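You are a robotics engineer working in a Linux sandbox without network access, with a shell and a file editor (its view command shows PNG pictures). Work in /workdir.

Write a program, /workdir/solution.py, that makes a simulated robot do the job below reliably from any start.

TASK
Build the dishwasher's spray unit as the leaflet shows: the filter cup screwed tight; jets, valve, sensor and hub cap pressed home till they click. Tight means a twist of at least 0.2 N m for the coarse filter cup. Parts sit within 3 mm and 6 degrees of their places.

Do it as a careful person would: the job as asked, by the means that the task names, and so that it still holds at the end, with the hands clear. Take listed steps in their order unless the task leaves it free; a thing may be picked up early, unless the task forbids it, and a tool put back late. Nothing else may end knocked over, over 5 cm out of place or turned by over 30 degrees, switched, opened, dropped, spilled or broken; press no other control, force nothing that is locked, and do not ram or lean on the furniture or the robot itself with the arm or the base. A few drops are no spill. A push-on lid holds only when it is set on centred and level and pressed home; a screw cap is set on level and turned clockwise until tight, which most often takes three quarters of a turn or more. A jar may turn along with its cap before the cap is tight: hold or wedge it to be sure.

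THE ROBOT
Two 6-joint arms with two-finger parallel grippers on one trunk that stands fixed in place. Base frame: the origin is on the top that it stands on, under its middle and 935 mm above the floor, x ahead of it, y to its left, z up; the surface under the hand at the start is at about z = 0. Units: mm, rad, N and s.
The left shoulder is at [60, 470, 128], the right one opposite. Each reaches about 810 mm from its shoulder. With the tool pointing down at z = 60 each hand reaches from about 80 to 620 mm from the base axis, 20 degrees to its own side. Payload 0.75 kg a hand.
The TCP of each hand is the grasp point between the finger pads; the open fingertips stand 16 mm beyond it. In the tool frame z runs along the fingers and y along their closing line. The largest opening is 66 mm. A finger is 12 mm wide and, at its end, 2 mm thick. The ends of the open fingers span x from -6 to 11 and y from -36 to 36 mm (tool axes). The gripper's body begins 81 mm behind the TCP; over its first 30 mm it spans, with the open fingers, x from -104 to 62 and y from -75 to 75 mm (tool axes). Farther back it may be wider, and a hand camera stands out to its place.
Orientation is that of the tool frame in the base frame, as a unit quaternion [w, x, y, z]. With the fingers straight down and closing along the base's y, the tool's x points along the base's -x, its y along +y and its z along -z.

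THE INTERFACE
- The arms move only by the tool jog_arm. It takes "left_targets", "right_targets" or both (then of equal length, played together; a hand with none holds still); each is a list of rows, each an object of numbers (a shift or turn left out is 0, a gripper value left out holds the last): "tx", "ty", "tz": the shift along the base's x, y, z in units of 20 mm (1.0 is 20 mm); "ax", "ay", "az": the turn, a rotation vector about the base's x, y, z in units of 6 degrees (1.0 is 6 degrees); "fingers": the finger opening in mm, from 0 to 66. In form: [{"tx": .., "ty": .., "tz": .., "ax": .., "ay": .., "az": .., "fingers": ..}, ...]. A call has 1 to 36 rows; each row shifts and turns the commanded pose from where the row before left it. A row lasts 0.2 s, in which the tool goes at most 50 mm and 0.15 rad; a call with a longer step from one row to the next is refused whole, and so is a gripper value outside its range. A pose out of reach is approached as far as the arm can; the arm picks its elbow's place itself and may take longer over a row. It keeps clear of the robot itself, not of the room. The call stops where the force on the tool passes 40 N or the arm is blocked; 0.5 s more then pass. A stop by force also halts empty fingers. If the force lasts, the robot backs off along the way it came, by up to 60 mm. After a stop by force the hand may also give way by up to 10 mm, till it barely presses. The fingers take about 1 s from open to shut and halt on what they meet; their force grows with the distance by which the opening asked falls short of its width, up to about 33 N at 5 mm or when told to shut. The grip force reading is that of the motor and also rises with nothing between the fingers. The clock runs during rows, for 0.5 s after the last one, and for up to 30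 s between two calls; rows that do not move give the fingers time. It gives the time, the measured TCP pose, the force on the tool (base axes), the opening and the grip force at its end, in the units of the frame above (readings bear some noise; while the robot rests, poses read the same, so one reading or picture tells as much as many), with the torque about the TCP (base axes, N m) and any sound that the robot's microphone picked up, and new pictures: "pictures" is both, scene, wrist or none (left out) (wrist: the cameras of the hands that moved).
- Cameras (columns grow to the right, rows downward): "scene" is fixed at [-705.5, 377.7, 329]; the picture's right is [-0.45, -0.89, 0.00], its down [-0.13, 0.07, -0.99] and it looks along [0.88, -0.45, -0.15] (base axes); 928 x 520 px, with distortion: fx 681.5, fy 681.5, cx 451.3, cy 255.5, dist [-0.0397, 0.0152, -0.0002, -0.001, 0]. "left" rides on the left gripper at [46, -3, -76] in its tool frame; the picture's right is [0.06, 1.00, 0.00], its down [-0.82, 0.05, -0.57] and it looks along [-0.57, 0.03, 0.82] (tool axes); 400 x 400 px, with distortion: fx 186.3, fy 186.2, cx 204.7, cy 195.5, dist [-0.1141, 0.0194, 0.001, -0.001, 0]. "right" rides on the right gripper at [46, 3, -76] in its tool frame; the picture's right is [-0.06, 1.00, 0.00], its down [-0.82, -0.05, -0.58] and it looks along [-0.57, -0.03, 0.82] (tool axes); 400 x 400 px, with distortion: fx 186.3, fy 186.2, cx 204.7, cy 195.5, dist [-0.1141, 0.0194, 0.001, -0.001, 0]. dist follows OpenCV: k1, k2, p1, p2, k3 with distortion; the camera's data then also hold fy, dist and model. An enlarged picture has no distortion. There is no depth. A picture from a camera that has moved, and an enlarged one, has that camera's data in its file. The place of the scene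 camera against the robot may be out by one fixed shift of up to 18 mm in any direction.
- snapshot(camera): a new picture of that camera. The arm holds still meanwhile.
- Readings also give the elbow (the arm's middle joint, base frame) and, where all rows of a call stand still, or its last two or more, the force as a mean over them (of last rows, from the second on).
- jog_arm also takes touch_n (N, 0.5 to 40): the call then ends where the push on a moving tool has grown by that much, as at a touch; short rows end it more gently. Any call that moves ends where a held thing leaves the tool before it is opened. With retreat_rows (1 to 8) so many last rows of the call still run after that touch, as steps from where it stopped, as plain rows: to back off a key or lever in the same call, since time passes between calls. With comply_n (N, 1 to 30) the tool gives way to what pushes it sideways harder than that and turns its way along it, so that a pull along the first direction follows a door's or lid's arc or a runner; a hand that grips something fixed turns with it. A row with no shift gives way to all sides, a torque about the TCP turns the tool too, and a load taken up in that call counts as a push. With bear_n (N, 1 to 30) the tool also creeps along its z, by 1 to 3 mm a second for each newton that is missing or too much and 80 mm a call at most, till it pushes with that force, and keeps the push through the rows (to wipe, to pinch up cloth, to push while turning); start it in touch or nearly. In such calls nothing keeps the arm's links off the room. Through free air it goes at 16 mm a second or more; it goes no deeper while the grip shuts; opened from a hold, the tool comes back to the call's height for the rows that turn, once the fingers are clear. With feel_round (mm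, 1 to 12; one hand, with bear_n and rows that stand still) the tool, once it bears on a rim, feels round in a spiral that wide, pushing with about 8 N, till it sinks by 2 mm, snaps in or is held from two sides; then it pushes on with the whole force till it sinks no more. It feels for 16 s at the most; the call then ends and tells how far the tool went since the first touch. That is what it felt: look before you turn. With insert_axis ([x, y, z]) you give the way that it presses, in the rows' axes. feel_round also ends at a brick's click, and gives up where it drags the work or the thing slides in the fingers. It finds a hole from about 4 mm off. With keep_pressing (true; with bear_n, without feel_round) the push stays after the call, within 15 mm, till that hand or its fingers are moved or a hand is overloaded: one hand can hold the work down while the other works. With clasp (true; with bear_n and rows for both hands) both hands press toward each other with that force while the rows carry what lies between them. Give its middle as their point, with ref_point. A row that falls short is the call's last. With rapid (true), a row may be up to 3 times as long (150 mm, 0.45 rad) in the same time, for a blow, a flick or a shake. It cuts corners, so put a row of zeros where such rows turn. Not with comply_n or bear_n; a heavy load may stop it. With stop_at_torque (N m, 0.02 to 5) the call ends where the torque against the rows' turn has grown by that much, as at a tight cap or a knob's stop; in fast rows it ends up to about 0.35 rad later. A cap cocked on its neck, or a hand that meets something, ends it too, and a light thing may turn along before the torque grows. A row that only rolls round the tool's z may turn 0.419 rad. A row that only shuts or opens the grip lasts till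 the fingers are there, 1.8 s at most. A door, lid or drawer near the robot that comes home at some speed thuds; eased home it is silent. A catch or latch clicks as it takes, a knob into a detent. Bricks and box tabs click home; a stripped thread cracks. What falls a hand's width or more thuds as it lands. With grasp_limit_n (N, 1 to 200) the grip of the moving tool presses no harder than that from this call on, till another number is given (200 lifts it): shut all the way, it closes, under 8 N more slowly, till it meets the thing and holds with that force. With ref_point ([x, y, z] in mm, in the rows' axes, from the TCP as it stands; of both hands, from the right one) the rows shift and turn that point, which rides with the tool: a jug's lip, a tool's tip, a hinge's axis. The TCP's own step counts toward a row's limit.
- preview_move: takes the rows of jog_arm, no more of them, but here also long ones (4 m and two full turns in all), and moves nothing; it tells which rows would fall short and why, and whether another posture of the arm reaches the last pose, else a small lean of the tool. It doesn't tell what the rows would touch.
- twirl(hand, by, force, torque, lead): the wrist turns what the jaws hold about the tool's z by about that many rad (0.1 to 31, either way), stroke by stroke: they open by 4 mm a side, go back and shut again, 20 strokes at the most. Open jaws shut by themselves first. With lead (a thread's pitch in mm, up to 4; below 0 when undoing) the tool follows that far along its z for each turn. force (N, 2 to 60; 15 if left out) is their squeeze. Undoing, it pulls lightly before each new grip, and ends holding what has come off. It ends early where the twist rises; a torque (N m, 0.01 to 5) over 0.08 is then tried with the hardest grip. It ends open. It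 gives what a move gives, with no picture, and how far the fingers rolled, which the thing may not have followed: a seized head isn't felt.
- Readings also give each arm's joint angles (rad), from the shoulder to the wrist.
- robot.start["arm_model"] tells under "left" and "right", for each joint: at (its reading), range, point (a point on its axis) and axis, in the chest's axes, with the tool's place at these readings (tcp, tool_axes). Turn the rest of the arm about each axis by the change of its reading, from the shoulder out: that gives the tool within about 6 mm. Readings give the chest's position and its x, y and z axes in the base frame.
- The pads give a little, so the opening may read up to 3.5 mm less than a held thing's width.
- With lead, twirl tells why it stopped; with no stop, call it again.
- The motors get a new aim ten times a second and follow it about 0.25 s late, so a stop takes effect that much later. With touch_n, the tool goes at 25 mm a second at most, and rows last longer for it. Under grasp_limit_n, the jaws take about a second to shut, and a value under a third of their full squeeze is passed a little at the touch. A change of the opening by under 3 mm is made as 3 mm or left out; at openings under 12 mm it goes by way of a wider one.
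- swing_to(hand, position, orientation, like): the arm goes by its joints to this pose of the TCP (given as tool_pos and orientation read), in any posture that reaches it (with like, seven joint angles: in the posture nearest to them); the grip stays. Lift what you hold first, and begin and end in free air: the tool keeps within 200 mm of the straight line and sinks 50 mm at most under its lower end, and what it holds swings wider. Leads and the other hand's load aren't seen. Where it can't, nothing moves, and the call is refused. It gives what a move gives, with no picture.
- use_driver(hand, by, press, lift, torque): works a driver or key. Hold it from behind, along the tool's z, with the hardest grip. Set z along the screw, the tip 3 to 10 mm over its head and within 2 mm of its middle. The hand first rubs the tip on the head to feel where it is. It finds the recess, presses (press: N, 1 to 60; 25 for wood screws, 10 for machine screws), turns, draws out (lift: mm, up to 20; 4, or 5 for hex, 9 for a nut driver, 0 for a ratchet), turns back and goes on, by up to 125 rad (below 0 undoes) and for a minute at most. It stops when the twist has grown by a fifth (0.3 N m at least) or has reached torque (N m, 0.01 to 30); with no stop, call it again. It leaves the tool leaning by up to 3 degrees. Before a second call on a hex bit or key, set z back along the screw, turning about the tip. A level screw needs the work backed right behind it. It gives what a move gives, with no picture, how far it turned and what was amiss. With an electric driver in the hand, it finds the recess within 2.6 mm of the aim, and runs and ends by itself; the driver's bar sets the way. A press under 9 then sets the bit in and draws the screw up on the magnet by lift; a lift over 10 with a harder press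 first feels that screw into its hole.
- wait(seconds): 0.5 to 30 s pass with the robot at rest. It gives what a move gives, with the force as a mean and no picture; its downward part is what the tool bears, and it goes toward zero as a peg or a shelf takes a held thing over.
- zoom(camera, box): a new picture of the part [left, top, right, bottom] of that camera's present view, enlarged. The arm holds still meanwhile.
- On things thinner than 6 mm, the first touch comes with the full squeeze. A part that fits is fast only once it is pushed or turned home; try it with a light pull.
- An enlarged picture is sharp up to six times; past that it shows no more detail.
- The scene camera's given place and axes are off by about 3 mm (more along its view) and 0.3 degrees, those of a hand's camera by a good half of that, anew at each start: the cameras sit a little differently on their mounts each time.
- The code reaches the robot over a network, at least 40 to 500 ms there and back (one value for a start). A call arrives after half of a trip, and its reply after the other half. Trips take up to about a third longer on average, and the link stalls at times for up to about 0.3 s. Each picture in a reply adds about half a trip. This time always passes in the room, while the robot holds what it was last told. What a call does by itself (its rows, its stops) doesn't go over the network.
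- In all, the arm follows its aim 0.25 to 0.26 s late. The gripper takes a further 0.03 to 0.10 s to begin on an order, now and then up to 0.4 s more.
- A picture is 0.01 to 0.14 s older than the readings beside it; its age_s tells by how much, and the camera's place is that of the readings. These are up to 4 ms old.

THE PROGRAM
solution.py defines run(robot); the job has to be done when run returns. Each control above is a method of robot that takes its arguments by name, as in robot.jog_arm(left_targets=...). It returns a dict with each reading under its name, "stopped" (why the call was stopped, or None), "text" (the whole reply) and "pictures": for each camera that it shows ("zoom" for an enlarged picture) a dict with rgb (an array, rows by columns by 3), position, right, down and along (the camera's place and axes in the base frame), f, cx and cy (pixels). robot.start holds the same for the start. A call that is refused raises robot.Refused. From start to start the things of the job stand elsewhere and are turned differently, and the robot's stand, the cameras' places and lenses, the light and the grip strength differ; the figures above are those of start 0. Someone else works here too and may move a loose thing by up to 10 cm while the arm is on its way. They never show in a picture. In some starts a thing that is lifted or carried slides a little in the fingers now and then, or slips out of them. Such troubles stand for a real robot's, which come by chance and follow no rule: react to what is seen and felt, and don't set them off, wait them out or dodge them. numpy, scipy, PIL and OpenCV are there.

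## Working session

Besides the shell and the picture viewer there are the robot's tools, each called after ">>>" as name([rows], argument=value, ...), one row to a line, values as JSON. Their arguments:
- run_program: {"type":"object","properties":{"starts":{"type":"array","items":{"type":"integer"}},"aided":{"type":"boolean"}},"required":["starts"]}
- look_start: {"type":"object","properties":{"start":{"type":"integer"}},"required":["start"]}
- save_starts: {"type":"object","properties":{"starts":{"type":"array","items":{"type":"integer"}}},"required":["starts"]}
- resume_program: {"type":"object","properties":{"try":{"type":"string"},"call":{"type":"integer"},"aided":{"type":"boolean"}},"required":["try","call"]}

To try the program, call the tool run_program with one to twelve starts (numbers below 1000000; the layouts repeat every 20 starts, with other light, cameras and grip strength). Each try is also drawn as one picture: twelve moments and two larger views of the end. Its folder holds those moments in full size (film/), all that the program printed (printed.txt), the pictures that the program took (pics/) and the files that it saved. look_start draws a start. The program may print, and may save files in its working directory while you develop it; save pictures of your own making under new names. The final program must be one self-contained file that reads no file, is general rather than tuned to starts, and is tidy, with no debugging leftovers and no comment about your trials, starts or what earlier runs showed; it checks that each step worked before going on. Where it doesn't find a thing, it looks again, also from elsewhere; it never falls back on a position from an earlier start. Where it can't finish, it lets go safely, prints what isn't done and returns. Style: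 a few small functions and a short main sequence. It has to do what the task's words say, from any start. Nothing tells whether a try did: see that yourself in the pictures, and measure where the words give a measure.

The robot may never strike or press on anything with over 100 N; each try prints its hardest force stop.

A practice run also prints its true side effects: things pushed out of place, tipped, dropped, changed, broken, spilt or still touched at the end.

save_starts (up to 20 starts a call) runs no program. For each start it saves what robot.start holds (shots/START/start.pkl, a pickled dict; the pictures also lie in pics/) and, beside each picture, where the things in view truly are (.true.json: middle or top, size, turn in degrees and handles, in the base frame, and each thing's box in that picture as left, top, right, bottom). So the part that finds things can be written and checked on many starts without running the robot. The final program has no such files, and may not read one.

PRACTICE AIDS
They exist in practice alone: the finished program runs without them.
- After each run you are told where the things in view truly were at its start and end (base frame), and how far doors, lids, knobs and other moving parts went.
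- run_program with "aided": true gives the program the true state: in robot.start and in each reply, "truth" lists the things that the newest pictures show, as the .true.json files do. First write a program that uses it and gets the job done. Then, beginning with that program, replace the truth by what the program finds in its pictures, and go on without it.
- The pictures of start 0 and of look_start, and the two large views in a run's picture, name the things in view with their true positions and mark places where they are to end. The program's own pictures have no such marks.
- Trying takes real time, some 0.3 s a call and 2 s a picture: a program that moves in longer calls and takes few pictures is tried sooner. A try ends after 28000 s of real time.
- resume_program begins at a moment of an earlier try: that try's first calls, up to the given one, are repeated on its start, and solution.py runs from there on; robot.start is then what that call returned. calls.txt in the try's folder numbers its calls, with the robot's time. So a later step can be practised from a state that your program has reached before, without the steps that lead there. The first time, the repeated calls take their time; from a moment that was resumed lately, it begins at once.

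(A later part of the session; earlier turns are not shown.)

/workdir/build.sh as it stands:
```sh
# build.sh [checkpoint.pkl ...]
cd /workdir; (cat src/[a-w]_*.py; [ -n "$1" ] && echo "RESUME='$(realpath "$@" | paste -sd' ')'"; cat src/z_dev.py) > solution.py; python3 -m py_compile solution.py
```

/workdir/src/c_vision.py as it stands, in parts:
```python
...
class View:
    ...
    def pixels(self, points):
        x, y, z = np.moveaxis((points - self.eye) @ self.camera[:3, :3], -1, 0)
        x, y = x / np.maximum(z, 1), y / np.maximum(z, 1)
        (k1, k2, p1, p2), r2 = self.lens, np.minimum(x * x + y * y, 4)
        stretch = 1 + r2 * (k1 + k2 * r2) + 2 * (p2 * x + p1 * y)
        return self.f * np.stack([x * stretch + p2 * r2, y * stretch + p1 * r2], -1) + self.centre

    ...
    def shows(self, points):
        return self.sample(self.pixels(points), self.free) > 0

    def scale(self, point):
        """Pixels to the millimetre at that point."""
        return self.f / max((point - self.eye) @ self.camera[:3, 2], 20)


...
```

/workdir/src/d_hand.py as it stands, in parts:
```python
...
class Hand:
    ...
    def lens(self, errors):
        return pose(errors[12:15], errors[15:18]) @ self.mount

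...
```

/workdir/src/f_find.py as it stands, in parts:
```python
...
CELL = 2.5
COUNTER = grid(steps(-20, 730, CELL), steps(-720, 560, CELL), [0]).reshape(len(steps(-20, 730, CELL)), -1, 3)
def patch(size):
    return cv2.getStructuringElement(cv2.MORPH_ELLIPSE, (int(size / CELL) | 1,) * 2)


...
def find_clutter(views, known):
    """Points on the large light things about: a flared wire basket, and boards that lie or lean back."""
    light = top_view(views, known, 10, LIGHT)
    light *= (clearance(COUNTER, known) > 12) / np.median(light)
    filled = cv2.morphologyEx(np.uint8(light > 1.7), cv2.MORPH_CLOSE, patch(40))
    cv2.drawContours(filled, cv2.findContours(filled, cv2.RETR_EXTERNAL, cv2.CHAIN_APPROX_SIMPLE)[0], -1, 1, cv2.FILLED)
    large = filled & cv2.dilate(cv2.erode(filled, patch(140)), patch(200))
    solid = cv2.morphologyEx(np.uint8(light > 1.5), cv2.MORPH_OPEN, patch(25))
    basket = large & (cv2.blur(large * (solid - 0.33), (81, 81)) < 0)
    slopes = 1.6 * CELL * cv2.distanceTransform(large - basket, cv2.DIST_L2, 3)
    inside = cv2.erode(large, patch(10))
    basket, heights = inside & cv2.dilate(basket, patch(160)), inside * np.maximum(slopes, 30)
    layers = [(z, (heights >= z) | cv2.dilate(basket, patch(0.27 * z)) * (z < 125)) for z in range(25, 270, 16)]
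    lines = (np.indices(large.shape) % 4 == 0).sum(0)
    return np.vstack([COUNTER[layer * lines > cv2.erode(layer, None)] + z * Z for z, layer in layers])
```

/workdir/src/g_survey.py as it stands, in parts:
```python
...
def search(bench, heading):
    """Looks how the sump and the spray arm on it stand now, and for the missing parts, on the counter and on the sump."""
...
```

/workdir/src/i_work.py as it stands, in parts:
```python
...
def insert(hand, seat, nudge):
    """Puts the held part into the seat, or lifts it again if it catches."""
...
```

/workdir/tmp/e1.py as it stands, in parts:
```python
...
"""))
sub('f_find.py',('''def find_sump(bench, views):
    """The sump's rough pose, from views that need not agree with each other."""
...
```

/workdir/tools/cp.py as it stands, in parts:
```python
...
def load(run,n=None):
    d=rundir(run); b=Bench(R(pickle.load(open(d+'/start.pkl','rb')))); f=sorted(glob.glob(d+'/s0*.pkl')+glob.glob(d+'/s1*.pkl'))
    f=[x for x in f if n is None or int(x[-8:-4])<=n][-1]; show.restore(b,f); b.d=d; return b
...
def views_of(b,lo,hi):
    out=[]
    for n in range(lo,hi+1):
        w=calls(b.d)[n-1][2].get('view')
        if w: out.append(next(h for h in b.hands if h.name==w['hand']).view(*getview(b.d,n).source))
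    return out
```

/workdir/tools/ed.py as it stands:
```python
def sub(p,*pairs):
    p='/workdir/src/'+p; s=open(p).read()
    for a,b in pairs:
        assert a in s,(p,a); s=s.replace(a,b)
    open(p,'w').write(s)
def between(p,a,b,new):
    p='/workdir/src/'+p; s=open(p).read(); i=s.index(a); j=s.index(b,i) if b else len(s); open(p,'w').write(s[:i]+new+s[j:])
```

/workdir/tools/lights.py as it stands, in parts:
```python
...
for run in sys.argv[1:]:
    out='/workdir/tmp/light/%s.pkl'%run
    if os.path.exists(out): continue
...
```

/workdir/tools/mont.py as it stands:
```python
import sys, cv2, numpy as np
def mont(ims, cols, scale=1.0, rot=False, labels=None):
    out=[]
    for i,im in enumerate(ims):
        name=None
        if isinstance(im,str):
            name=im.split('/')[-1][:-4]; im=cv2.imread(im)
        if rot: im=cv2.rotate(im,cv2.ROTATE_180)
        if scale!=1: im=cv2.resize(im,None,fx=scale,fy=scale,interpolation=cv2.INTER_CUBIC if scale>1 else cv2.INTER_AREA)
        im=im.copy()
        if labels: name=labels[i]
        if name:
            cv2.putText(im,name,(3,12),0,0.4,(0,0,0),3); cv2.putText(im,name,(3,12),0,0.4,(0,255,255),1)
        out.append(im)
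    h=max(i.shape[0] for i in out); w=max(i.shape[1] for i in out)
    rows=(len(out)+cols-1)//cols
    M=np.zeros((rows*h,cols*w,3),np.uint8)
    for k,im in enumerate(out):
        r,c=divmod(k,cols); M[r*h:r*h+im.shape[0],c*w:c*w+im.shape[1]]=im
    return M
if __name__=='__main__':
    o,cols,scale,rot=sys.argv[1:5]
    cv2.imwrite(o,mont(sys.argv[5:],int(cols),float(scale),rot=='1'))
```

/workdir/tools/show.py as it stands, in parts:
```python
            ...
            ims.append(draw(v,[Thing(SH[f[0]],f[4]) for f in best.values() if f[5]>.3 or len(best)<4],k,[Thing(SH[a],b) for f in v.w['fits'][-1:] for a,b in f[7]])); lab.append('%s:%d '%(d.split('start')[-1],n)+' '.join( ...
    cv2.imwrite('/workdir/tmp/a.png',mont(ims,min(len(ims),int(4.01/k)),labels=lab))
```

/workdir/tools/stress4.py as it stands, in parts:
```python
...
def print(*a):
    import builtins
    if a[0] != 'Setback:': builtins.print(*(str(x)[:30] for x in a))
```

```bash
cd /workdir; cat > tools/clut.py <<'E'
import sys,os; sys.path.insert(0,'/workdir/tools')
from cp import *
F=sorted(glob.glob('/workdir/tmp/light/*.pkl'))
def run_find(light,clear):
    old=show.top_view,show.clearance
    show.top_view=lambda *a: light.copy(); show.clearance=lambda *a: clear
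    try: return show.find_clutter(None,None)
    finally: show.top_view,show.clearance=old
def pic(light,c,k=.6):
    im=cv2.cvtColor(np.clip(light/np.median(light)*70,0,255).astype(np.uint8),cv2.COLOR_GRAY2BGR)
    u=((c[:,:2]-COUNTER[0,0,:2])/CELL).round().astype(int); im[u[:,0],u[:,1]]=np.c_[255-c[:,2]*.9,0*u[:,0],c[:,2]*.9]
    return cv2.resize(im[::-1,::-1],None,fx=k,fy=k,interpolation=cv2.INTER_AREA)
if __name__=='__main__':
    rows=[]
    for f in F:
        light,clear,old,loose=pickle.load(open(f,'rb')); c=run_find(light,clear)
        r=c[(c[:,1]>-40)&(c[:,2]>115)&(c[:,2]<125)&(c[:,0]>350)]
        front=[r[abs(r[:,1]-y)<6][:,0].min() if (abs(r[:,1]-y)<6).any() else 999 for y in range(50,351,50)]
        near=min((cKDTree(c).query(p[:3,3]*(1,1,0)+25*Z)[0],n) for n,p in loose)
        rows.append((max(front),os.path.basename(f)[:-4],np.array(front,int),int(r[:,1].min()),int(r[:,1].max()),len(c),int(near[0]),near[1],int(np.median(light))))
    rows.sort(key=lambda r:-r[0])
    for r in rows[:int(sys.argv[1])]+rows[-3:]: print(*r[1:])
    print('nearest part',sorted((r[6],r[1],r[7]) for r in rows)[:5]); print('most points',sorted((r[5],r[1]) for r in rows)[-5:], 'fewest', sorted((r[5],r[1]) for r in rows)[:5])
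E
python3 tools/clut.py 22
```

```text
045_start130 [490 460 495 495 492 495 999] -37 335 11645 70 spray arm 88
031_start56 [452 452 452 455 457 452 450] -35 427 11785 55 wash jet 78
031_start59 [457 457 455 457 452 452 447] -30 422 14404 40 wash jet 71
044_start119 [457 455 455 455 452 450 450] -10 430 14529 36 wash jet 72
028_start39 [455 455 452 455 452 452 447] -27 425 14747 39 wash jet 79
025_start2 [452 452 450 450 447 450 442] -37 422 18678 2 thrust ring 66
028_start36 [452 450 450 450 447 450 447] -37 422 17265 49 spray arm 64
036_start66 [450 450 450 450 452 450 447] -30 422 15535 63 wash jet 78
025_start1 [450 450 447 447 447 447 447] -37 420 15896 56 spray arm 66
025_start3 [450 450 447 450 450 447 447] -30 422 16608 43 wash jet 62
028_start37 [450 447 447 445 445 445 440] -37 422 15833 65 wash jet 70
031_start48 [450 447 447 445 442 440 440] -37 427 16140 46 hub seal 65
031_start52 [450 450 447 447 442 445 440] -37 422 16509 49 wash jet 67
031_start62 [450 447 447 447 450 447 442] -37 417 14114 64 thrust ring 94
041_start106 [450 450 450 450 447 445 447] -37 422 16165 62 wash jet 81
041_start108 [450 450 447 447 447 445 445] -30 427 16419 55 hub seal 65
044_start114 [450 447 447 447 450 445 442] -37 422 16702 60 hub seal 66
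044_start116 [450 450 447 450 447 447 445] -37 420 16935 46 spray arm 66
045_start126 [447 447 447 447 450 447 445] -30 422 16181 61 wash jet 80
045_start134 [447 447 445 447 450 447 442] -30 420 16348 60 hub seal 60
025_start4 [447 445 445 445 442 442 440] -37 425 15104 50 wash jet 85
027_start26 [447 447 447 447 447 445 445] -37 422 15769 60 wash jet 75
031_start60 [437 437 437 437 437 435 437] -35 427 17954 62 spray arm 64
045_start120 [437 437 437 437 437 435 432] -37 422 17670 59 spray arm 71
025_start5 [432 432 432 430 430 430 425] -5 427 17514 45 wash jet 56
nearest part [(2, '025_start2', 'thrust ring'), (28, '028_start38', 'wash jet'), (28, '036_start78', 'wash jet'), (29, '044_start118', 'wash jet'), (33, '028_start42', 'thrust ring')]
most points [(17514, '025_start5'), (17670, '045_start120'), (17954, '031_start60'), (18177, '028_start40'), (18678, '025_start2')] fewest [(10738, '041_start100'), (11645, '045_start130'), (11785, '031_start56'), (11922, '044_start112'), (12541, '027_start33')]
```

```bash
cd /workdir; cat > /tmp/a.py <<'E'
import sys; sys.path.insert(0,'/workdir/tools')
from clut import *
rows=[]
for r in '045_start130 041_start100 031_start56 044_start112 028_start40'.split():
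    light,clear,old,loose=pickle.load(open('/workdir/tmp/light/%s.pkl'%r,'rb')); c=run_find(light,clear)
    L=np.float32(light/np.median(light)); rel=L/np.maximum(cv2.morphologyEx(L,cv2.MORPH_OPEN,patch(18)),.5)
    m=np.dstack([rel>1.6,rel>1.4,L>1.7]).astype(np.uint8)*255
    rows.append(np.hstack([pic(light,c,1),m[::-1,::-1]]))
cv2.imwrite('/workdir/tmp/a.png',np.vstack(rows))
E
python3 /tmp/a.py
```

```text
(no output)
```

View /workdir/tmp/a.png

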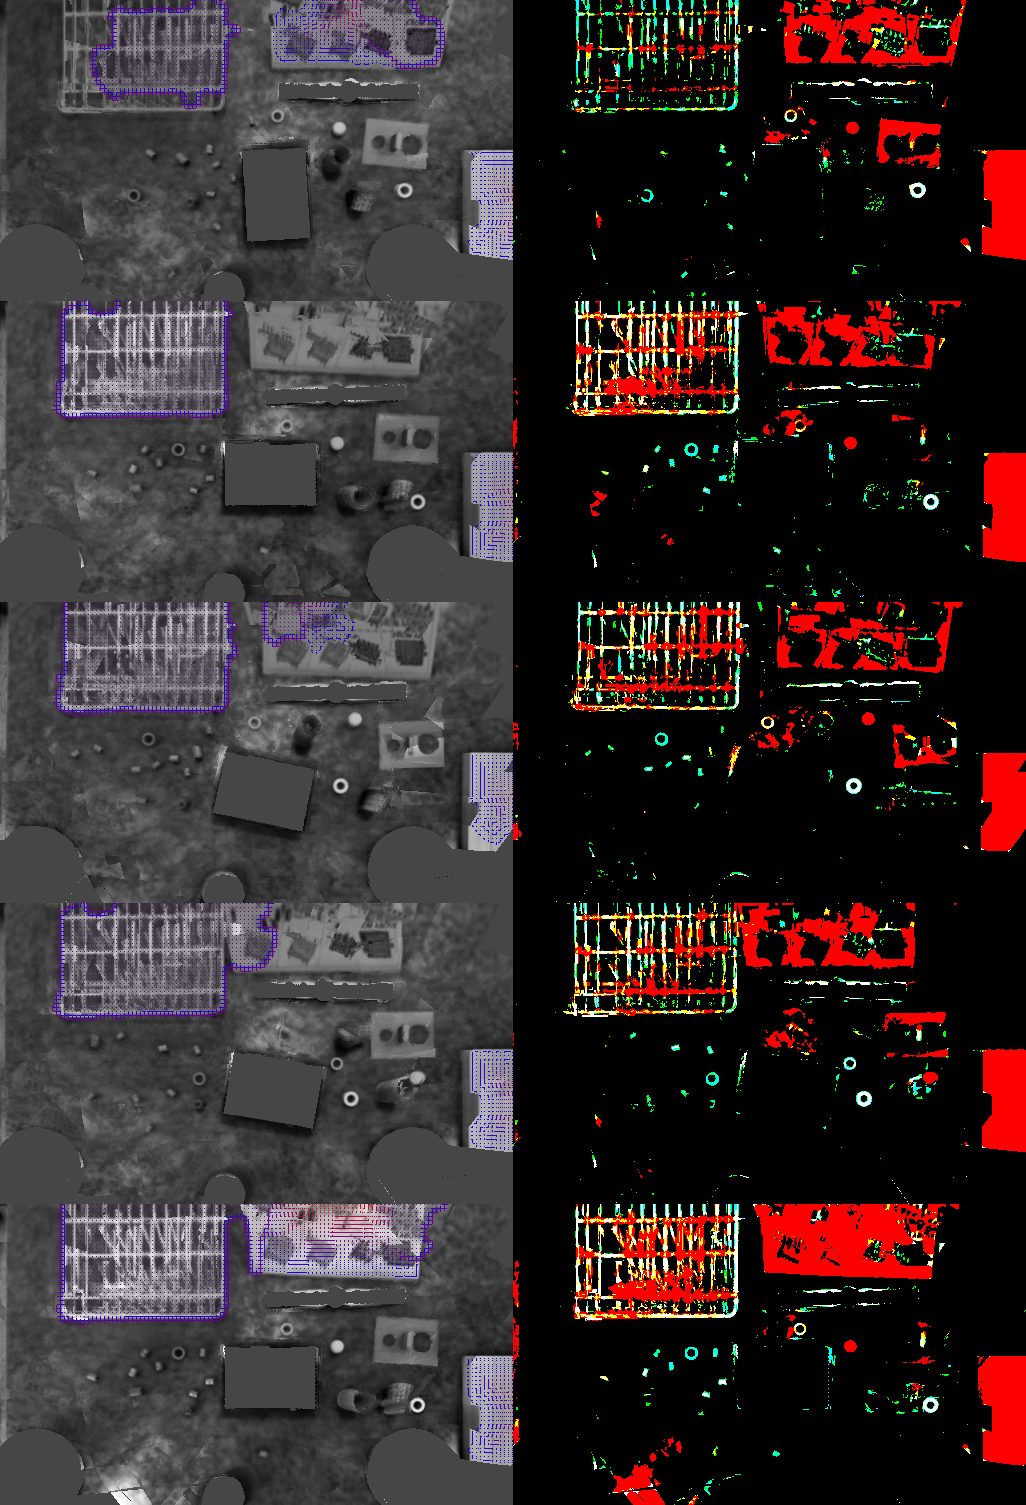

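```bash
cd /workdir; cat > /tmp/a.py <<'E'
import sys; sys.path.insert(0,'/workdir/tools')
from clut import *
def fc(light,clear,T,R,S=1.5):
    light=light*(clear>12)/np.median(light)
    wires=light>R*cv2.morphologyEx(np.float32(np.maximum(light,.7)),cv2.MORPH_OPEN,patch(18))
    filled = cv2.morphologyEx(np.uint8((light > T)|wires), cv2.MORPH_CLOSE, patch(40))
    cv2.drawContours(filled, cv2.findContours(filled, cv2.RETR_EXTERNAL, cv2.CHAIN_APPROX_SIMPLE)[0], -1, 1, cv2.FILLED)
    large = filled & cv2.dilate(cv2.erode(filled, patch(140)), patch(200))
    solid = cv2.morphologyEx(np.uint8(light > S), cv2.MORPH_OPEN, patch(25))
    basket = large & (cv2.blur(large * (solid - 0.33), (81, 81)) < 0)
    slopes = 1.6 * CELL * cv2.distanceTransform(large - basket, cv2.DIST_L2, 3)
    inside = cv2.erode(large, patch(10))
    basket, heights = inside & cv2.dilate(basket, patch(160)), inside * np.maximum(slopes, 30)
    return large,basket,heights
D=[(os.path.basename(f)[:-4],*pickle.load(open(f,'rb'))) for f in F]
x,y=COUNTER[...,0],COUNTER[...,1]
rack=(x>465)&(x<700)&(y>10)&(y<390); leaf=(x>600)&(x<700)&(y<-180)&(y>-400); free=(x<420)&(y>-530)|(x<560)&(y<-30)&(y>-530)|(y>440)
for T,R,S in (1.7,9,1.5),(1.7,1.5,1.5),(1.7,1.45,1.5),(1.7,1.4,1.5),(1.6,1.5,1.4),(1.6,1.45,1.4),(1.55,1.5,1.4),(1.5,1.5,1.35),(1.5,1.45,1.35):
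    M=[]
    for n,light,clear,old,loose in D:
        large,basket,h=fc(light,clear,T,R,S); M.append((basket[rack].mean(),large[leaf].mean(),large[free].sum()*CELL**2/100,basket[leaf].mean()))
    M=np.array(M); o=np.argsort(-M[:,2])[:4]
    print(T,R,S,'rack',np.sort(M[:,0])[:3].round(2),'leaf',np.sort(M[:,1])[:5].round(2),'false cm2',[(D[i][0][4:],int(M[i,2])) for i in o],'leaf as basket',(M[:,3]>.3).sum())
E
python3 /tmp/a.py
```

```text
1.7 9 1.5 rack [0.63 0.98 0.99] leaf [0.   0.   0.21 0.5  0.63] false cm2 [('start2', 195), ('start116', 63), ('start5', 58), ('start36', 56)] leaf as basket 0
1.7 1.5 1.5 rack [0.99 0.99 0.99] leaf [0.5  0.51 0.61 0.72 0.77] false cm2 [('start2', 363), ('start116', 74), ('start36', 66), ('start5', 61)] leaf as basket 0
1.7 1.45 1.5 rack [0.99 0.99 0.99] leaf [0.51 0.56 0.61 0.73 0.77] false cm2 [('start2', 364), ('start116', 75), ('start36', 69), ('start5', 61)] leaf as basket 0
1.7 1.4 1.5 rack [0.99 0.99 0.99] leaf [0.52 0.56 0.61 0.73 0.92] false cm2 [('start2', 398), ('start116', 76), ('start36', 73), ('start120', 69)] leaf as basket 0
1.6 1.5 1.4 rack [0.9  0.91 0.92] leaf [0.66 0.92 0.94 0.95 0.97] false cm2 [('start2', 366), ('start116', 77), ('start36', 69), ('start5', 62)] leaf as basket 1
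1.6 1.45 1.4 rack [0.9  0.91 0.92] leaf [0.66 0.94 0.95 0.97 0.98] false cm2 [('start2', 366), ('start116', 78), ('start36', 72), ('start5', 62)] leaf as basket 2
1.55 1.5 1.4 rack [0.9  0.91 0.92] leaf [0.79 0.94 0.95 0.96 0.97] false cm2 [('start2', 377), ('start5', 293), ('start70', 133), ('start116', 78)] leaf as basket 2
1.5 1.5 1.35 rack [0.79 0.83 0.84] leaf [0.85 0.95 0.95 0.98 0.99] false cm2 [('start2', 395), ('start5', 306), ('start77', 283), ('start125', 274)] leaf as basket 2
1.5 1.45 1.35 rack [0.79 0.83 0.84] leaf [0.95 0.96 0.98 0.99 1.  ] false cm2 [('start2', 395), ('start5', 306), ('start77', 283), ('start125', 276)] leaf as basket 2
```

```bash
cd /workdir; cat > /tmp/b.py <<'E'
src=open('/tmp/a.py').read(); exec(src[:src.index('for T,R,S in')])
for T,R,S in (1.65,1.5,1.5),(1.6,1.5,1.5),(1.6,1.6,1.5),(1.62,1.55,1.5):
    M=[]
    for n,light,clear,old,loose in D:
        large,basket,h=fc(light,clear,T,R,S); M.append((basket[rack].mean(),large[leaf].mean(),large[free].sum()*CELL**2/100,basket[leaf].mean()))
    M=np.array(M); o=np.argsort(-M[:,2])[:4]
    print(T,R,S,'rack',np.sort(M[:,0])[:3].round(2),'leaf',np.sort(M[:,1])[:5].round(2),'false cm2',[(D[i][0],int(M[i,2])) for i in o],'leaf as basket',(M[:,3]>.3).sum())
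rows=[]
for n,light,clear,old,loose in D:
    if n in ('025_start2','044_start116','025_start5'):
        l,b,h=fc(light,clear,1.6,1.5); rows.append(np.hstack([pic(light,run_find(light,clear),1),np.dstack([l*255,b*255,l*0])[::-1,::-1]]))
cv2.imwrite('/workdir/tmp/a.png',np.vstack(rows))
E
python3 /tmp/b.py
```

```text
1.65 1.5 1.5 rack [0.99 0.99 0.99] leaf [0.61 0.63 0.87 0.92 0.95] false cm2 [('025_start2', 365), ('044_start116', 75), ('028_start36', 68), ('025_start5', 61)] leaf as basket 1
1.6 1.5 1.5 rack [0.99 0.99 0.99] leaf [0.66 0.92 0.94 0.95 0.97] false cm2 [('025_start2', 366), ('044_start116', 77), ('028_start36', 69), ('025_start5', 62)] leaf as basket 2
1.6 1.6 1.5 rack [0.99 0.99 0.99] leaf [0.66 0.86 0.94 0.94 0.97] false cm2 [('025_start2', 195), ('044_start116', 72), ('028_start36', 69), ('025_start5', 61)] leaf as basket 2
1.62 1.55 1.5 rack [0.99 0.99 0.99] leaf [0.65 0.89 0.94 0.95 0.96] false cm2 [('025_start2', 195), ('044_start116', 76), ('028_start36', 69), ('025_start5', 60)] leaf as basket 2
```

View /workdir/tmp/a.png

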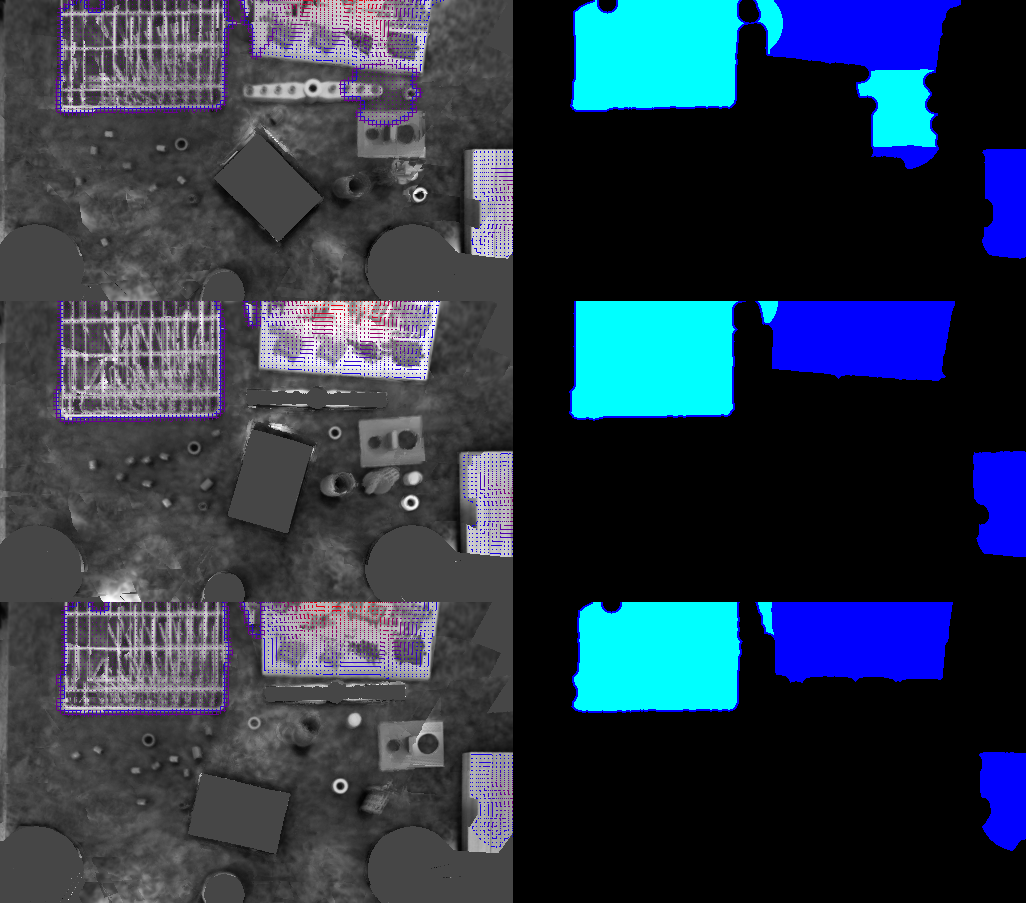

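```bash
cd /workdir; python3 - <<'E'
import sys; sys.path.insert(0,'tools')
from ed import *
sub('f_find.py',("""    filled = cv2.morphologyEx(np.uint8(light > 1.7), cv2.MORPH_CLOSE, patch(40))
""","""    wires = light > 1.55 * cv2.morphologyEx(np.maximum(light, 0.7), cv2.MORPH_OPEN, patch(18))
    filled = cv2.morphologyEx(np.uint8(wires | (light > 1.65)), cv2.MORPH_CLOSE, patch(40))
"""))
E
bash build.sh; python3 tools/clut.py 3; for r in 126:700:800 128:530:620 134:500:580 121:695:760; do IFS=: read s a b <<<$r; echo == $s; ./rg 045_start$s $a $b 'push|above|lower|grip|sump again|=== |close|at grasp' 120 | head -26; done
```

```text
045_start130 [447 447 460 495 447 447 442] -30 422 15886 59 spray arm 88
031_start56 [445 452 452 455 457 452 450] -37 427 15189 49 wash jet 78
031_start59 [457 457 455 457 452 452 447] -32 425 14599 38 wash jet 71
031_start60 [437 437 437 437 437 435 435] -35 427 18125 44 spray arm 64
045_start120 [437 437 437 437 435 435 432] -37 422 17777 54 spray arm 71
025_start5 [432 432 432 430 430 430 425] -37 430 17739 42 wash jet 56
nearest part [(2, '025_start2', 'thrust ring'), (25, '036_start78', 'wash jet'), (28, '028_start38', 'wash jet'), (29, '044_start118', 'wash jet'), (32, '044_start122', 'thrust ring')]
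most points [(17777, '045_start120'), (18125, '031_start60'), (18154, '025_start3'), (18223, '028_start40'), (18793, '025_start2')] fewest [(12999, '041_start100'), (13539, '028_start43'), (13858, '044_start112'), (14021, '027_start33'), (14109, '031_start50')]
== 126
700 FITTED thrust ring True 0.79 243 [0 0.8 -1.1 0 -0.3 0.1] guide 0.69 125 [0 -0.5 1 ]
700 plan hub cap 0.43 (497,-422,up) > R0 > seat0
702 see hub cap 0.90 240 [0 0 0 0 0 0.]
707 see hub cap 0.80 174
707 in hand [0.6 0.4 0.4 0.3 -0.2 0 ]
707 plan hub cap 0.20 R0 > seat0
707 DROP hub cap 7 16 ['travel']
708 * jog_arm heard: thud
708 DROPPED at [333.5 -156.9 134.4]
708 TROUBLE forced drop of hub cap
746 arm again 0.63 [-0.6 -0.3 -0.3 0 0 -0.1]
746 found 9 []
746 plan hub cap 0.43 (368,-228,up) > R0 > seat0
748 see hub cap 0.63 240 [0 0 0.1 0 0 0 ]
755 see hub cap 0.67 169
755 in hand [0.4 0.4 0.3 0.1 1.7 0 ]
755 plan hub cap 0.20 R2 > seat0
757 see hub cap 0.59 172
757 in hand [0 0 0.1 0 0.2 0.1]
758 see sump 0.70 94 [-0.6 -0.2 -0.3 0 0 0.1]
773 see hub cap 0.57 171
773 in hand [0.1 0 0 0 1.4 -0.1]
773 plan hub cap 0.21 R3 > seat0
775 see hub cap 0.57 171
775 in hand [0 0 0 0.1 0.2 0 ]
776 see sump 0.69 96 [0.5 -0.1 -0.2 0 0 0 ]
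== 128
530 see hub cap 0.89 240 [0 0 0 0 0 -0.]
535 see hub cap 0.85 170
535 in hand [0 0.3 -0.3 -0.1 -0.4 0 ]
535 plan hub cap 0.29 R0 > seat0
535 DROP hub cap 8 15 ['travel']
536 * jog_arm heard: thud
536 DROPPED at [280.3 -87.2 165 ]
536 TROUBLE forced drop of hub cap
574 arm again 0.74 [0.3 -0.5 -0.8 0 0 0.1]
574 found 9 []
574 plan hub cap 0.52 (394,-341,up) > R0 > seat0
576 see hub cap 0.64 235 [0 0 0.1 0 0 0 ]
584 see hub cap 0.63 175
584 in hand [0.3 0.2 1 -0.1 1.4 0.1]
584 plan hub cap 0.28 R1 > seat0
586 see hub cap 0.67 176
586 in hand [0 0.1 0 0 0.1 0.1]
587 see sump 0.94 46 [0 -0.6 -0.1 0 0 0 ]
599 see hub cap 0.66 176
599 in hand [0.1 0 0 0 1.3 0 ]
599 plan hub cap 0.28 R3 > seat0
601 see hub cap 0.67 176
601 in hand [0 0 0 0 0.1 0 ]
602 see sump 0.84 54 [0.2 0.1 0 0 0 -0.1]
617 see hub cap 0.67 177
617 in hand [0.1 0 0 0 0.7 0 ]
== 134
504 see hub cap 0.68 172
504 in hand [0.4 0.2 0.5 -0.1 -0.2 0 ]
504 plan hub cap 0.18 R0 > seat0
504 DROP hub cap 7 14 ['travel']
505 * jog_arm heard: thud
505 DROPPED at [259.4 -145.6 162.2]
505 TROUBLE forced drop of hub cap
543 arm again 0.57 [1.2 -1 -0.4 0 0 0.1]
543 found 9 []
543 plan hub cap 0.45 (480,-228,up) > R0 > seat0
545 see hub cap 0.63 240 [0 0 0 0 0 -0.]
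551 see hub cap 0.65 173
551 in hand [0.3 0.2 0.7 -0.1 1.6 0.1]
551 plan hub cap 0.19 R2 > seat0
553 see hub cap 0.64 173
553 in hand [0 0 0 0 0.1 0.1]
554 see sump 0.61 87 [0.1 0 -0.6 0.1 0 0.1]
567 see hub cap 0.65 174
567 in hand [0.2 0 0 0.1 1.2 0 ]
567 plan hub cap 0.19 R3 > seat0
569 see hub cap 0.65 174
569 in hand [0.1 0 -0.1 0 0.1 0 ]
570 see sump 0.62 98 [-0.3 0.4 -0.7 0.1 0.1 0 ]
== 121
700 see hub cap 0.88 175
700 in hand [0.8 0.2 0.7 0 0.1 0.1]
700 plan hub cap 0.31 R0 > seat0
700 DROP hub cap 14 18 ['travel']
701 * jog_arm heard: thud
701 DROPPED at [275.7 -56.1 173.2]
701 TROUBLE forced drop of hub cap
739 arm again 0.74 [0.6 0.7 -0.6 0 0 0.1]
739 found 9 []
739 TROUBLE no way to take the hub cap to its place
```

```bash
cd /workdir; R=runs/045_start; python3 tools/mont.py tmp/a.png 4 0.7 0 ${R}126/v0702.png ${R}126/v0748.png ${R}128/v0576.png ${R}134/v0545.png ${R}126/v0707.png ${R}126/v0755.png ${R}128/v0584.png ${R}134/v0551.png; grep 'cand hub cap' ${R}121/log.txt | awk '$1==739' | cut -c1-100; grep -E 'TROUBLE' ${R}121/log.txt | tail -9 | cut -c1-100
```

```text
 739 1363.2 .cand hub cap 53.34 0.33 [ 76.5 350.    8.8] True
 739 1363.2 .cand hub cap 63.65 0.22 [  1.7 228.7   8.7] True
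 739 1363.2 .cand hub cap 45.10 0.13 [  -2.3 -657.9    8.8] True
 739 1363.2 .cand hub cap 46.96 0.76 [313.8 -89.4  53.8] True
 739 1363.2 .cand hub cap 33.95 0.46 [293.   -4.4  53.7] True
 739 1363.2 .cand hub cap 50.09 0.51 [258.8 -71.4  53.8] True
 582 1069.9 TROUBLE the left hand did not arrive
 701 1310.6 TROUBLE forced drop of hub cap
 739 1363.2 TROUBLE no way to take the hub cap to its place
 775 1429.5 TROUBLE no way to take the hub cap to its place
 816 1500.3 TROUBLE no way to take the hub cap to its place
 852 1568.7 TROUBLE no way to take the hub cap to its place
 888 1632.0 TROUBLE no way to take the hub cap to its place
 929 1704.8 TROUBLE no way to take the hub cap to its place
 965 1769.3 TROUBLE no way to take the hub cap to its place
```

View /workdir/tmp/a.png

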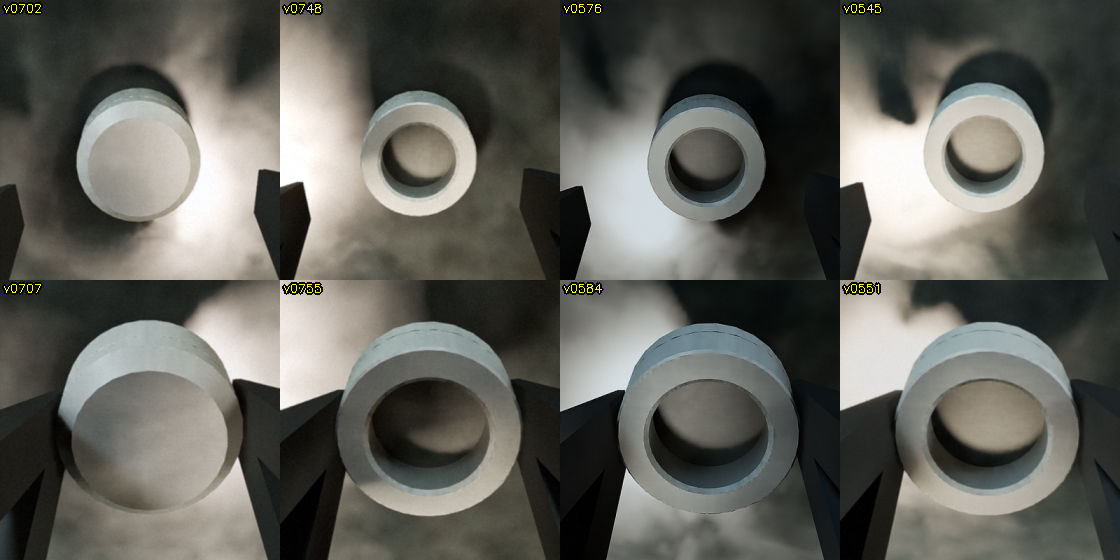

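```bash
cd /workdir; cat > /tmp/a.py <<'E'
import glob,re,collections
n=collections.Counter(); bad=collections.defaultdict(list)
for d in sorted(glob.glob('/workdir/runs/036_*')+glob.glob('/workdir/runs/04[15]_*')):
    L=open(d+'/log.txt').read().splitlines(); dr=[l for l in L if re.search(r' DROP ',l)]
    names=[re.search(r'DROP ([a-z ]+?) \d',l).group(1) for l in dr]; n.update(names)
    if 'Not done' in open(d+'/printed.txt').read():
        tr=[l for l in L if 'TROUBLE' in l][-1]
        print(d[-12:], names[-1:], dr[-1].split()[0] if dr else '', tr[12:80])
print(n)
E
python3 /tmp/a.py; for r in runs/0{28,30,31,44}_*; do grep -H 'thud\|left the\|slid' $r/log.txt | cut -c1-150; done | head -30
```

```text
/036_start64 ['bearing ring'] 369 TROUBLE the bearing ring is not where it was
/036_start67 ['filter tube'] 136 TROUBLE the filter tube is not to be found
/036_start69 ['wash jet'] 837 TROUBLE no way to take the wash jet to its place
/036_start70 ['valve'] 106 TROUBLE the fingers do not get round the valve
/036_start71 ['wash jet'] 386 TROUBLE the spray arm is not to be found
/036_start72 ['strainer'] 219 TROUBLE no way to take the strainer to its place
/036_start75 ['strainer'] 290 TROUBLE the strainer is not where it was
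/036_start78 ['thrust ring'] 514 TROUBLE the thrust ring is not where it was
041_start100 ['hub seal'] 429 TROUBLE the hub seal is not to be found
041_start102 ['bearing ring'] 455 TROUBLE no way to take the bearing ring to its place
041_start103 ['wash jet'] 826 TROUBLE the wash jet is not to be found
041_start107 ['sensor'] 82 TROUBLE the sensor is not to be found
041_start108 ['filter cup'] 183 TROUBLE the filter cup is not to be found
041_start109 ['bearing ring'] 445 TROUBLE no way to take the bearing ring to its place
041_start110 ['filter cup'] 187 TROUBLE the filter cup is not where it was
045_start121 ['hub cap'] 700 TROUBLE no way to take the hub cap to its place
045_start126 ['hub cap'] 707 TROUBLE the hub cap does not get to its place
045_start127 ['spray arm'] 449 TROUBLE the spray arm is not to be found
045_start128 ['hub cap'] 535 TROUBLE the hub cap does not get to its place
045_start129 ['filter tube'] 255 TROUBLE no way to take the filter tube to its place
045_start132 ['wash jet'] 607 TROUBLE the wash jet is not to be found
045_start134 ['hub cap'] 504 TROUBLE the hub cap does not get to its place
Counter({'wash jet': 25, 'sensor': 10, 'strainer': 8, 'hub cap': 8, 'filter tube': 7, 'bearing ring': 5, 'hub seal': 5, 'spray arm': 5, 'thrust ring': 4, 'valve': 4, 'filter cup': 4, 'drive jet': 4})
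runs/028_start39/log.txt: 208  406.2    * jog_arm stopped in row 10 (right hand): the held thing left the tool; the commanded pose is now the measured
runs/028_start39/log.txt: 208  406.2 TROUBLE stopped in row 10 (right hand): the held thing left the tool; the commanded pose is now the measured one
runs/028_start40/log.txt: 198  360.3    * jog_arm stopped in row 6 (right hand): the held thing left the tool; the commanded pose is now the measured 
runs/028_start40/log.txt: 198  360.3 TROUBLE stopped in row 6 (right hand): the held thing left the tool; the commanded pose is now the measured one
runs/028_start40/log.txt: 404  697.3    * jog_arm stopped in row 1 (left hand): the held thing left the tool; the commanded pose is now the measured o
runs/028_start40/log.txt: 404  697.3 TROUBLE stopped in row 1 (left hand): the held thing left the tool; the commanded pose is now the measured one
runs/028_start42/log.txt: 290  573.8    * jog_arm stopped in row 3 (left hand): the held thing left the tool; the commanded pose is now the measured o
runs/028_start42/log.txt: 291  574.6    * jog_arm stopped in row 1 (left hand): the held thing left the tool; the commanded pose is now the measured o
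runs/028_start42/log.txt: 291  574.6 TROUBLE stopped in row 1 (left hand): the held thing left the tool; the commanded pose is now the measured one
runs/028_start46/log.txt: 330  670.2    * jog_arm stopped in row 3 (left hand): the held thing left the tool; the commanded pose is now the measured o
runs/028_start46/log.txt: 331  671.8    * jog_arm stopped in row 3 (left hand): the held thing left the tool; the commanded pose is now the measured o
runs/028_start46/log.txt: 331  671.8 TROUBLE stopped in row 3 (left hand): the held thing left the tool; the commanded pose is now the measured one
runs/028_start47/log.txt:1017 1934.8    * jog_arm stopped in row 6 (left hand): the held thing left the tool; the commanded pose is now the measured o
runs/028_start47/log.txt:1017 1934.8 TROUBLE stopped in row 6 (left hand): the held thing left the tool; the commanded pose is now the measured one
runs/030_start53/log.txt:1377 2475.9    * jog_arm stopped in row 5 (right hand): the held thing left the tool; the commanded pose is now the measured 
runs/030_start53/log.txt:1377 2475.9 TROUBLE stopped in row 5 (right hand): the held thing left the tool; the commanded pose is now the measured one
runs/031_start52/log.txt: 521 1185.2    * jog_arm stopped in row 8 (left hand): the held thing left the tool; the commanded pose is now the measured o
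runs/031_start52/log.txt: 521 1185.2 TROUBLE stopped in row 8 (left hand): the held thing left the tool; the commanded pose is now the measured one
runs/031_start61/log.txt: 387  741.5    * jog_arm stopped in row 30 (left hand): the held thing left the tool; the commanded pose is now the measured 
runs/031_start61/log.txt: 387  741.5 TROUBLE stopped in row 30 (left hand): the held thing left the tool; the commanded pose is now the measured one
runs/031_start61/log.txt: 452  858.8    * jog_arm stopped in row 5 (left hand): the held thing left the tool; the commanded pose is now the measured o
runs/031_start61/log.txt: 452  858.8 TROUBLE stopped in row 5 (left hand): the held thing left the tool; the commanded pose is now the measured one
runs/031_start61/log.txt: 583 1092.6    * jog_arm stopped in row 5 (right hand): the held thing left the tool; the commanded pose is now the measured 
runs/031_start61/log.txt: 583 1092.6 TROUBLE stopped in row 5 (right hand): the held thing left the tool; the commanded pose is now the measured one
runs/031_start61/log.txt:1096 2247.7    * jog_arm stopped in row 20 (right hand): the held thing left the tool; the commanded pose is now the measured
runs/031_start61/log.txt:1096 2247.7 TROUBLE stopped in row 20 (right hand): the held thing left the tool; the commanded pose is now the measured one
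runs/031_start62/log.txt: 912 2135.2    * jog_arm stopped in row 6 (left hand): the held thing left the tool; the commanded pose is now the measured o
runs/031_start62/log.txt: 912 2135.2 TROUBLE stopped in row 6 (left hand): the held thing left the tool; the commanded pose is now the measured one
runs/044_start114/log.txt: 213  431.2    * jog_arm stopped in row 6 (right hand): the held thing left the tool; the commanded pose is now the measured
runs/044_start114/log.txt: 213  431.2 TROUBLE stopped in row 6 (right hand): the held thing left the tool; the commanded pose is now the measured one
```

```bash
cd /workdir; R=runs/045_start; ./rg 045_start129 255 480 'push|above|lower|grip|sump again|=== |close|at grasp' 130 | head -24;  grep 'cand filter tube' ${R}129/log.txt | awk '$1>256 && $1<340' | cut -c1-90 | head -20; cat tools/refind2.py; python3 - <<'E'
import cv2,numpy as np,glob
a=[cv2.imread(sorted(glob.glob('/workdir/runs/045_start%d/film/*.png'%s))[-1]) for s in (127,129,121,132)]
print([x.shape for x in a]); a=[cv2.resize(x,None,fx=640/x.shape[1],fy=640/x.shape[1],interpolation=cv2.INTER_AREA) for x in a]
cv2.imwrite('/workdir/tmp/a.png',np.vstack([np.hstack(a[:2]),np.hstack(a[2:])]))
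E
```

```text
255 DROP filter tube 5 10 []
256 DROPPED at [205.2 -140.8 99 ]
256 TROUBLE forced drop of filter tube
294 found 15 ['filter tube']
294 TROUBLE the filter tube is not to be found
299 see sump 0.63 133 [0.1 0.1 -0.3 0 0 0.1]
301 in seat? filter tube 0.46 296 [-0.6 0.2 -1.3 0.4 0.5 -0.1]
335 found 16 []
335 TROUBLE no way to take the filter tube to its place
340 see sump 0.59 133 [0 -0.3 -0.3 0 0 0 ]
342 in seat? filter tube 0.46 296 [-0.3 -0.3 -0.2 0.7 0.3 -0.2]
376 found 16 []
376 TROUBLE no way to take the filter tube to its place
412 found 16 []
412 TROUBLE no way to take the filter tube to its place
448 found 16 []
448 TROUBLE no way to take the filter tube to its place
453 see sump 0.60 133 [0.1 0.3 -0.2 0 0 -0.1]
455 in seat? filter tube 0.45 294 [-0.2 -0.2 -0.8 0 0.4 -0.1]
 294  542.4 .cand filter tube 27.51 0.44 [ 178.8 -636.8   25.6] True
 294  542.4 .cand filter tube 33.40 0.35 [   1.4 -257.    25.6] True
 294  542.4 .cand filter tube 22.68 0.38 [454.3   9.5  23.5] True
 294  542.4 .cand filter tube 18.65 0.38 [ 595.3 -173.5   23.5] True
 294  542.4 .cand filter tube 50.34 0.26 [  28.4 -632.3   25.6] True
 294  542.4 .cand filter tube 16.84 0.27 [674.6 -24.6  23.5] True
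 294  542.4 .cand filter tube 27.99 0.23 [  29.4 -683.    25.6] True
 294  542.4 .cand filter tube 9.52 0.46 [ 188.2 -170.8   68.6] True
 294  542.4 .cand filter tube 11.03 0.46 [ 198.  -153.7   68.5] True
 294  542.4 .cand filter tube 11.73 0.28 [ 189.5 -131.2   68.5] True
 335  613.3 .cand filter tube 38.59 0.63 [ 580.9 -358.3   25.6] True
 335  613.3 .cand filter tube 36.21 0.45 [ 590.6 -266.4   25.6] True
 335  613.3 .cand filter tube 37.88 0.41 [ 15.7 246.8  25.6] True
 335  613.3 .cand filter tube 17.74 0.45 [ 549.9 -282.2   23.5] True
 335  613.3 .cand filter tube 22.22 0.33 [ 330.7 -470.8   23.5] True
 335  613.3 .cand filter tube 27.83 0.25 [ 288.6 -480.8   23.5] True
 335  613.3 .cand filter tube 35.24 0.19 [  45.  -321.    25.6] True
"""refind2.py RUN:hi ... : forget all loose parts and find them again from the search that ended at call hi"""
import sys; sys.path.insert(0,'/workdir/tools')
from cp import *
for a in sys.argv[1:]:
    run,hi=a.split(':'); hi=int(hi); b=load(run,hi); V=[v for v in views_of(b,hi-37,hi) if v.lens[0]][-16:]; old=b.loose; b.loose=[]; t=time.time(); L.clear()
    for floor in 0,DECK+1: find_parts(b,V,KIT,floor,fallen_guesses)
    same=lambda p,q:p.shape is q.shape and norm(p.middle-q.middle)<8
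    print(a,len(V),'n',len(b.loose),'new',[(p.shape.name,p.middle.round(),bool(p.leans)) for p in b.loose if not any(same(p,q) for q in old)],'gone',[(p.shape.name,p.middle.round()) for p in old if not any(same(p,q) for q in b.loose)],'%.0fs'%(time.time()-t),flush=True); show._C.clear()
[(400, 640, 3), (400, 640, 3), (400, 640, 3), (400, 640, 3)]
```

View /workdir/tmp/a.png

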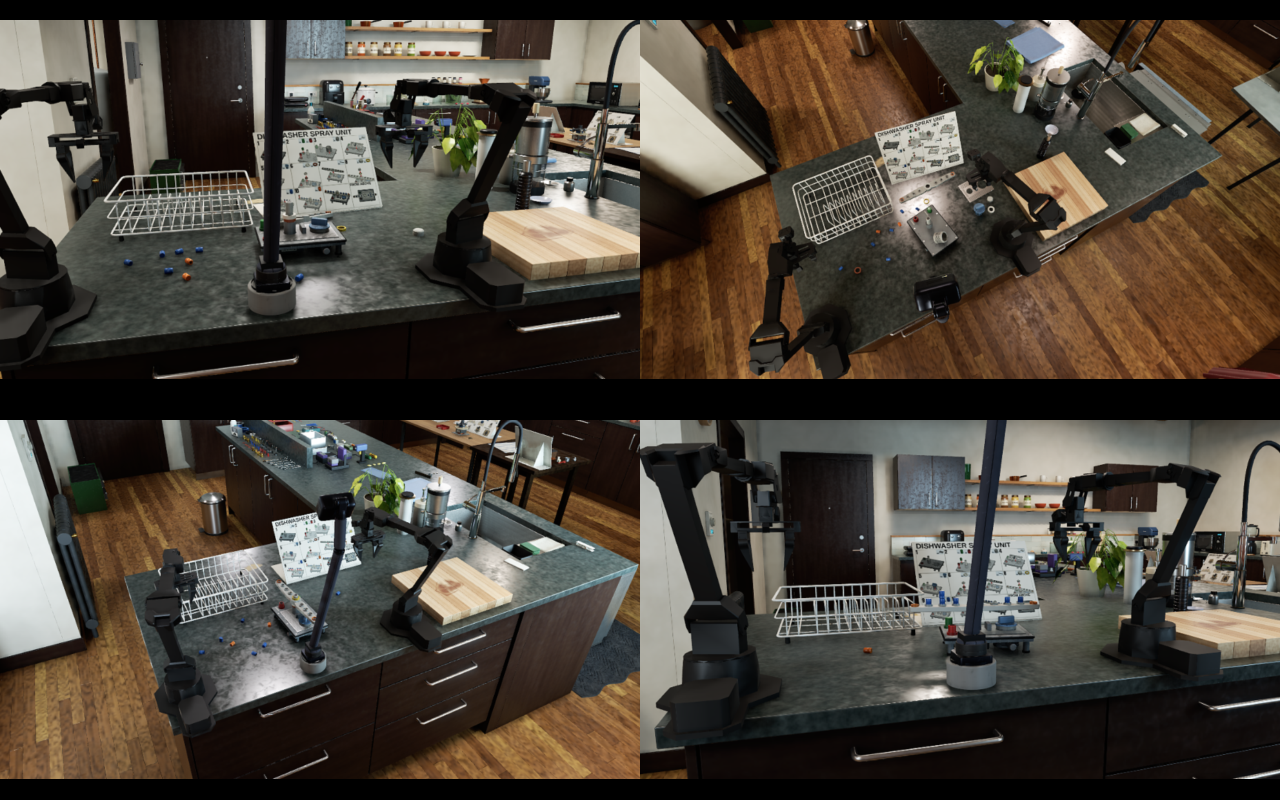

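```bash
cd /workdir; cat > /tmp/a.py <<'E'
import sys; sys.path.insert(0,'/workdir/tools')
from cp import *
rows=[]
for run,hi,p,half in ('045_start127',488,(427,-148,40),190),('045_start129',294,(202,-148,60),60),('045_start121',739,(313,-89,54),90):
    b=load(run,hi); V=[v for v in views_of(b,hi-37,hi) if v.lens[0]]; p=np.array(p,float)
    V=sorted([v for v in V if v.shows(p[None])[0]],key=lambda v:norm(v.eye-p))[:4]; ims=[]
    for v in V:
        s=int(min(2*half*v.scale(p),400)); ims.append(cv2.resize(cv2.getRectSubPix(np.ascontiguousarray(v.source[0]['rgb'][...,::-1]),(s,s),tuple(map(float,v.pixels(p)))),(300,300),interpolation=cv2.INTER_CUBIC))
    rows.append(np.hstack(ims+[0*ims[0]]*(4-len(ims))))
cv2.imwrite('/workdir/tmp/a.png',np.vstack(rows))
E
ls runs/045_start127/map* | tr '\n' ' '; python3 /tmp/a.py
```

```text
runs/045_start127/map0072.png runs/045_start127/map0124.png runs/045_start127/map0488.png runs/045_start127/map0529.png runs/045_start127/map0570.png runs/045_start127/map0611.png runs/045_start127/map0652.png runs/045_start127/map0693.png runs/045_start127/map0734.png 
```

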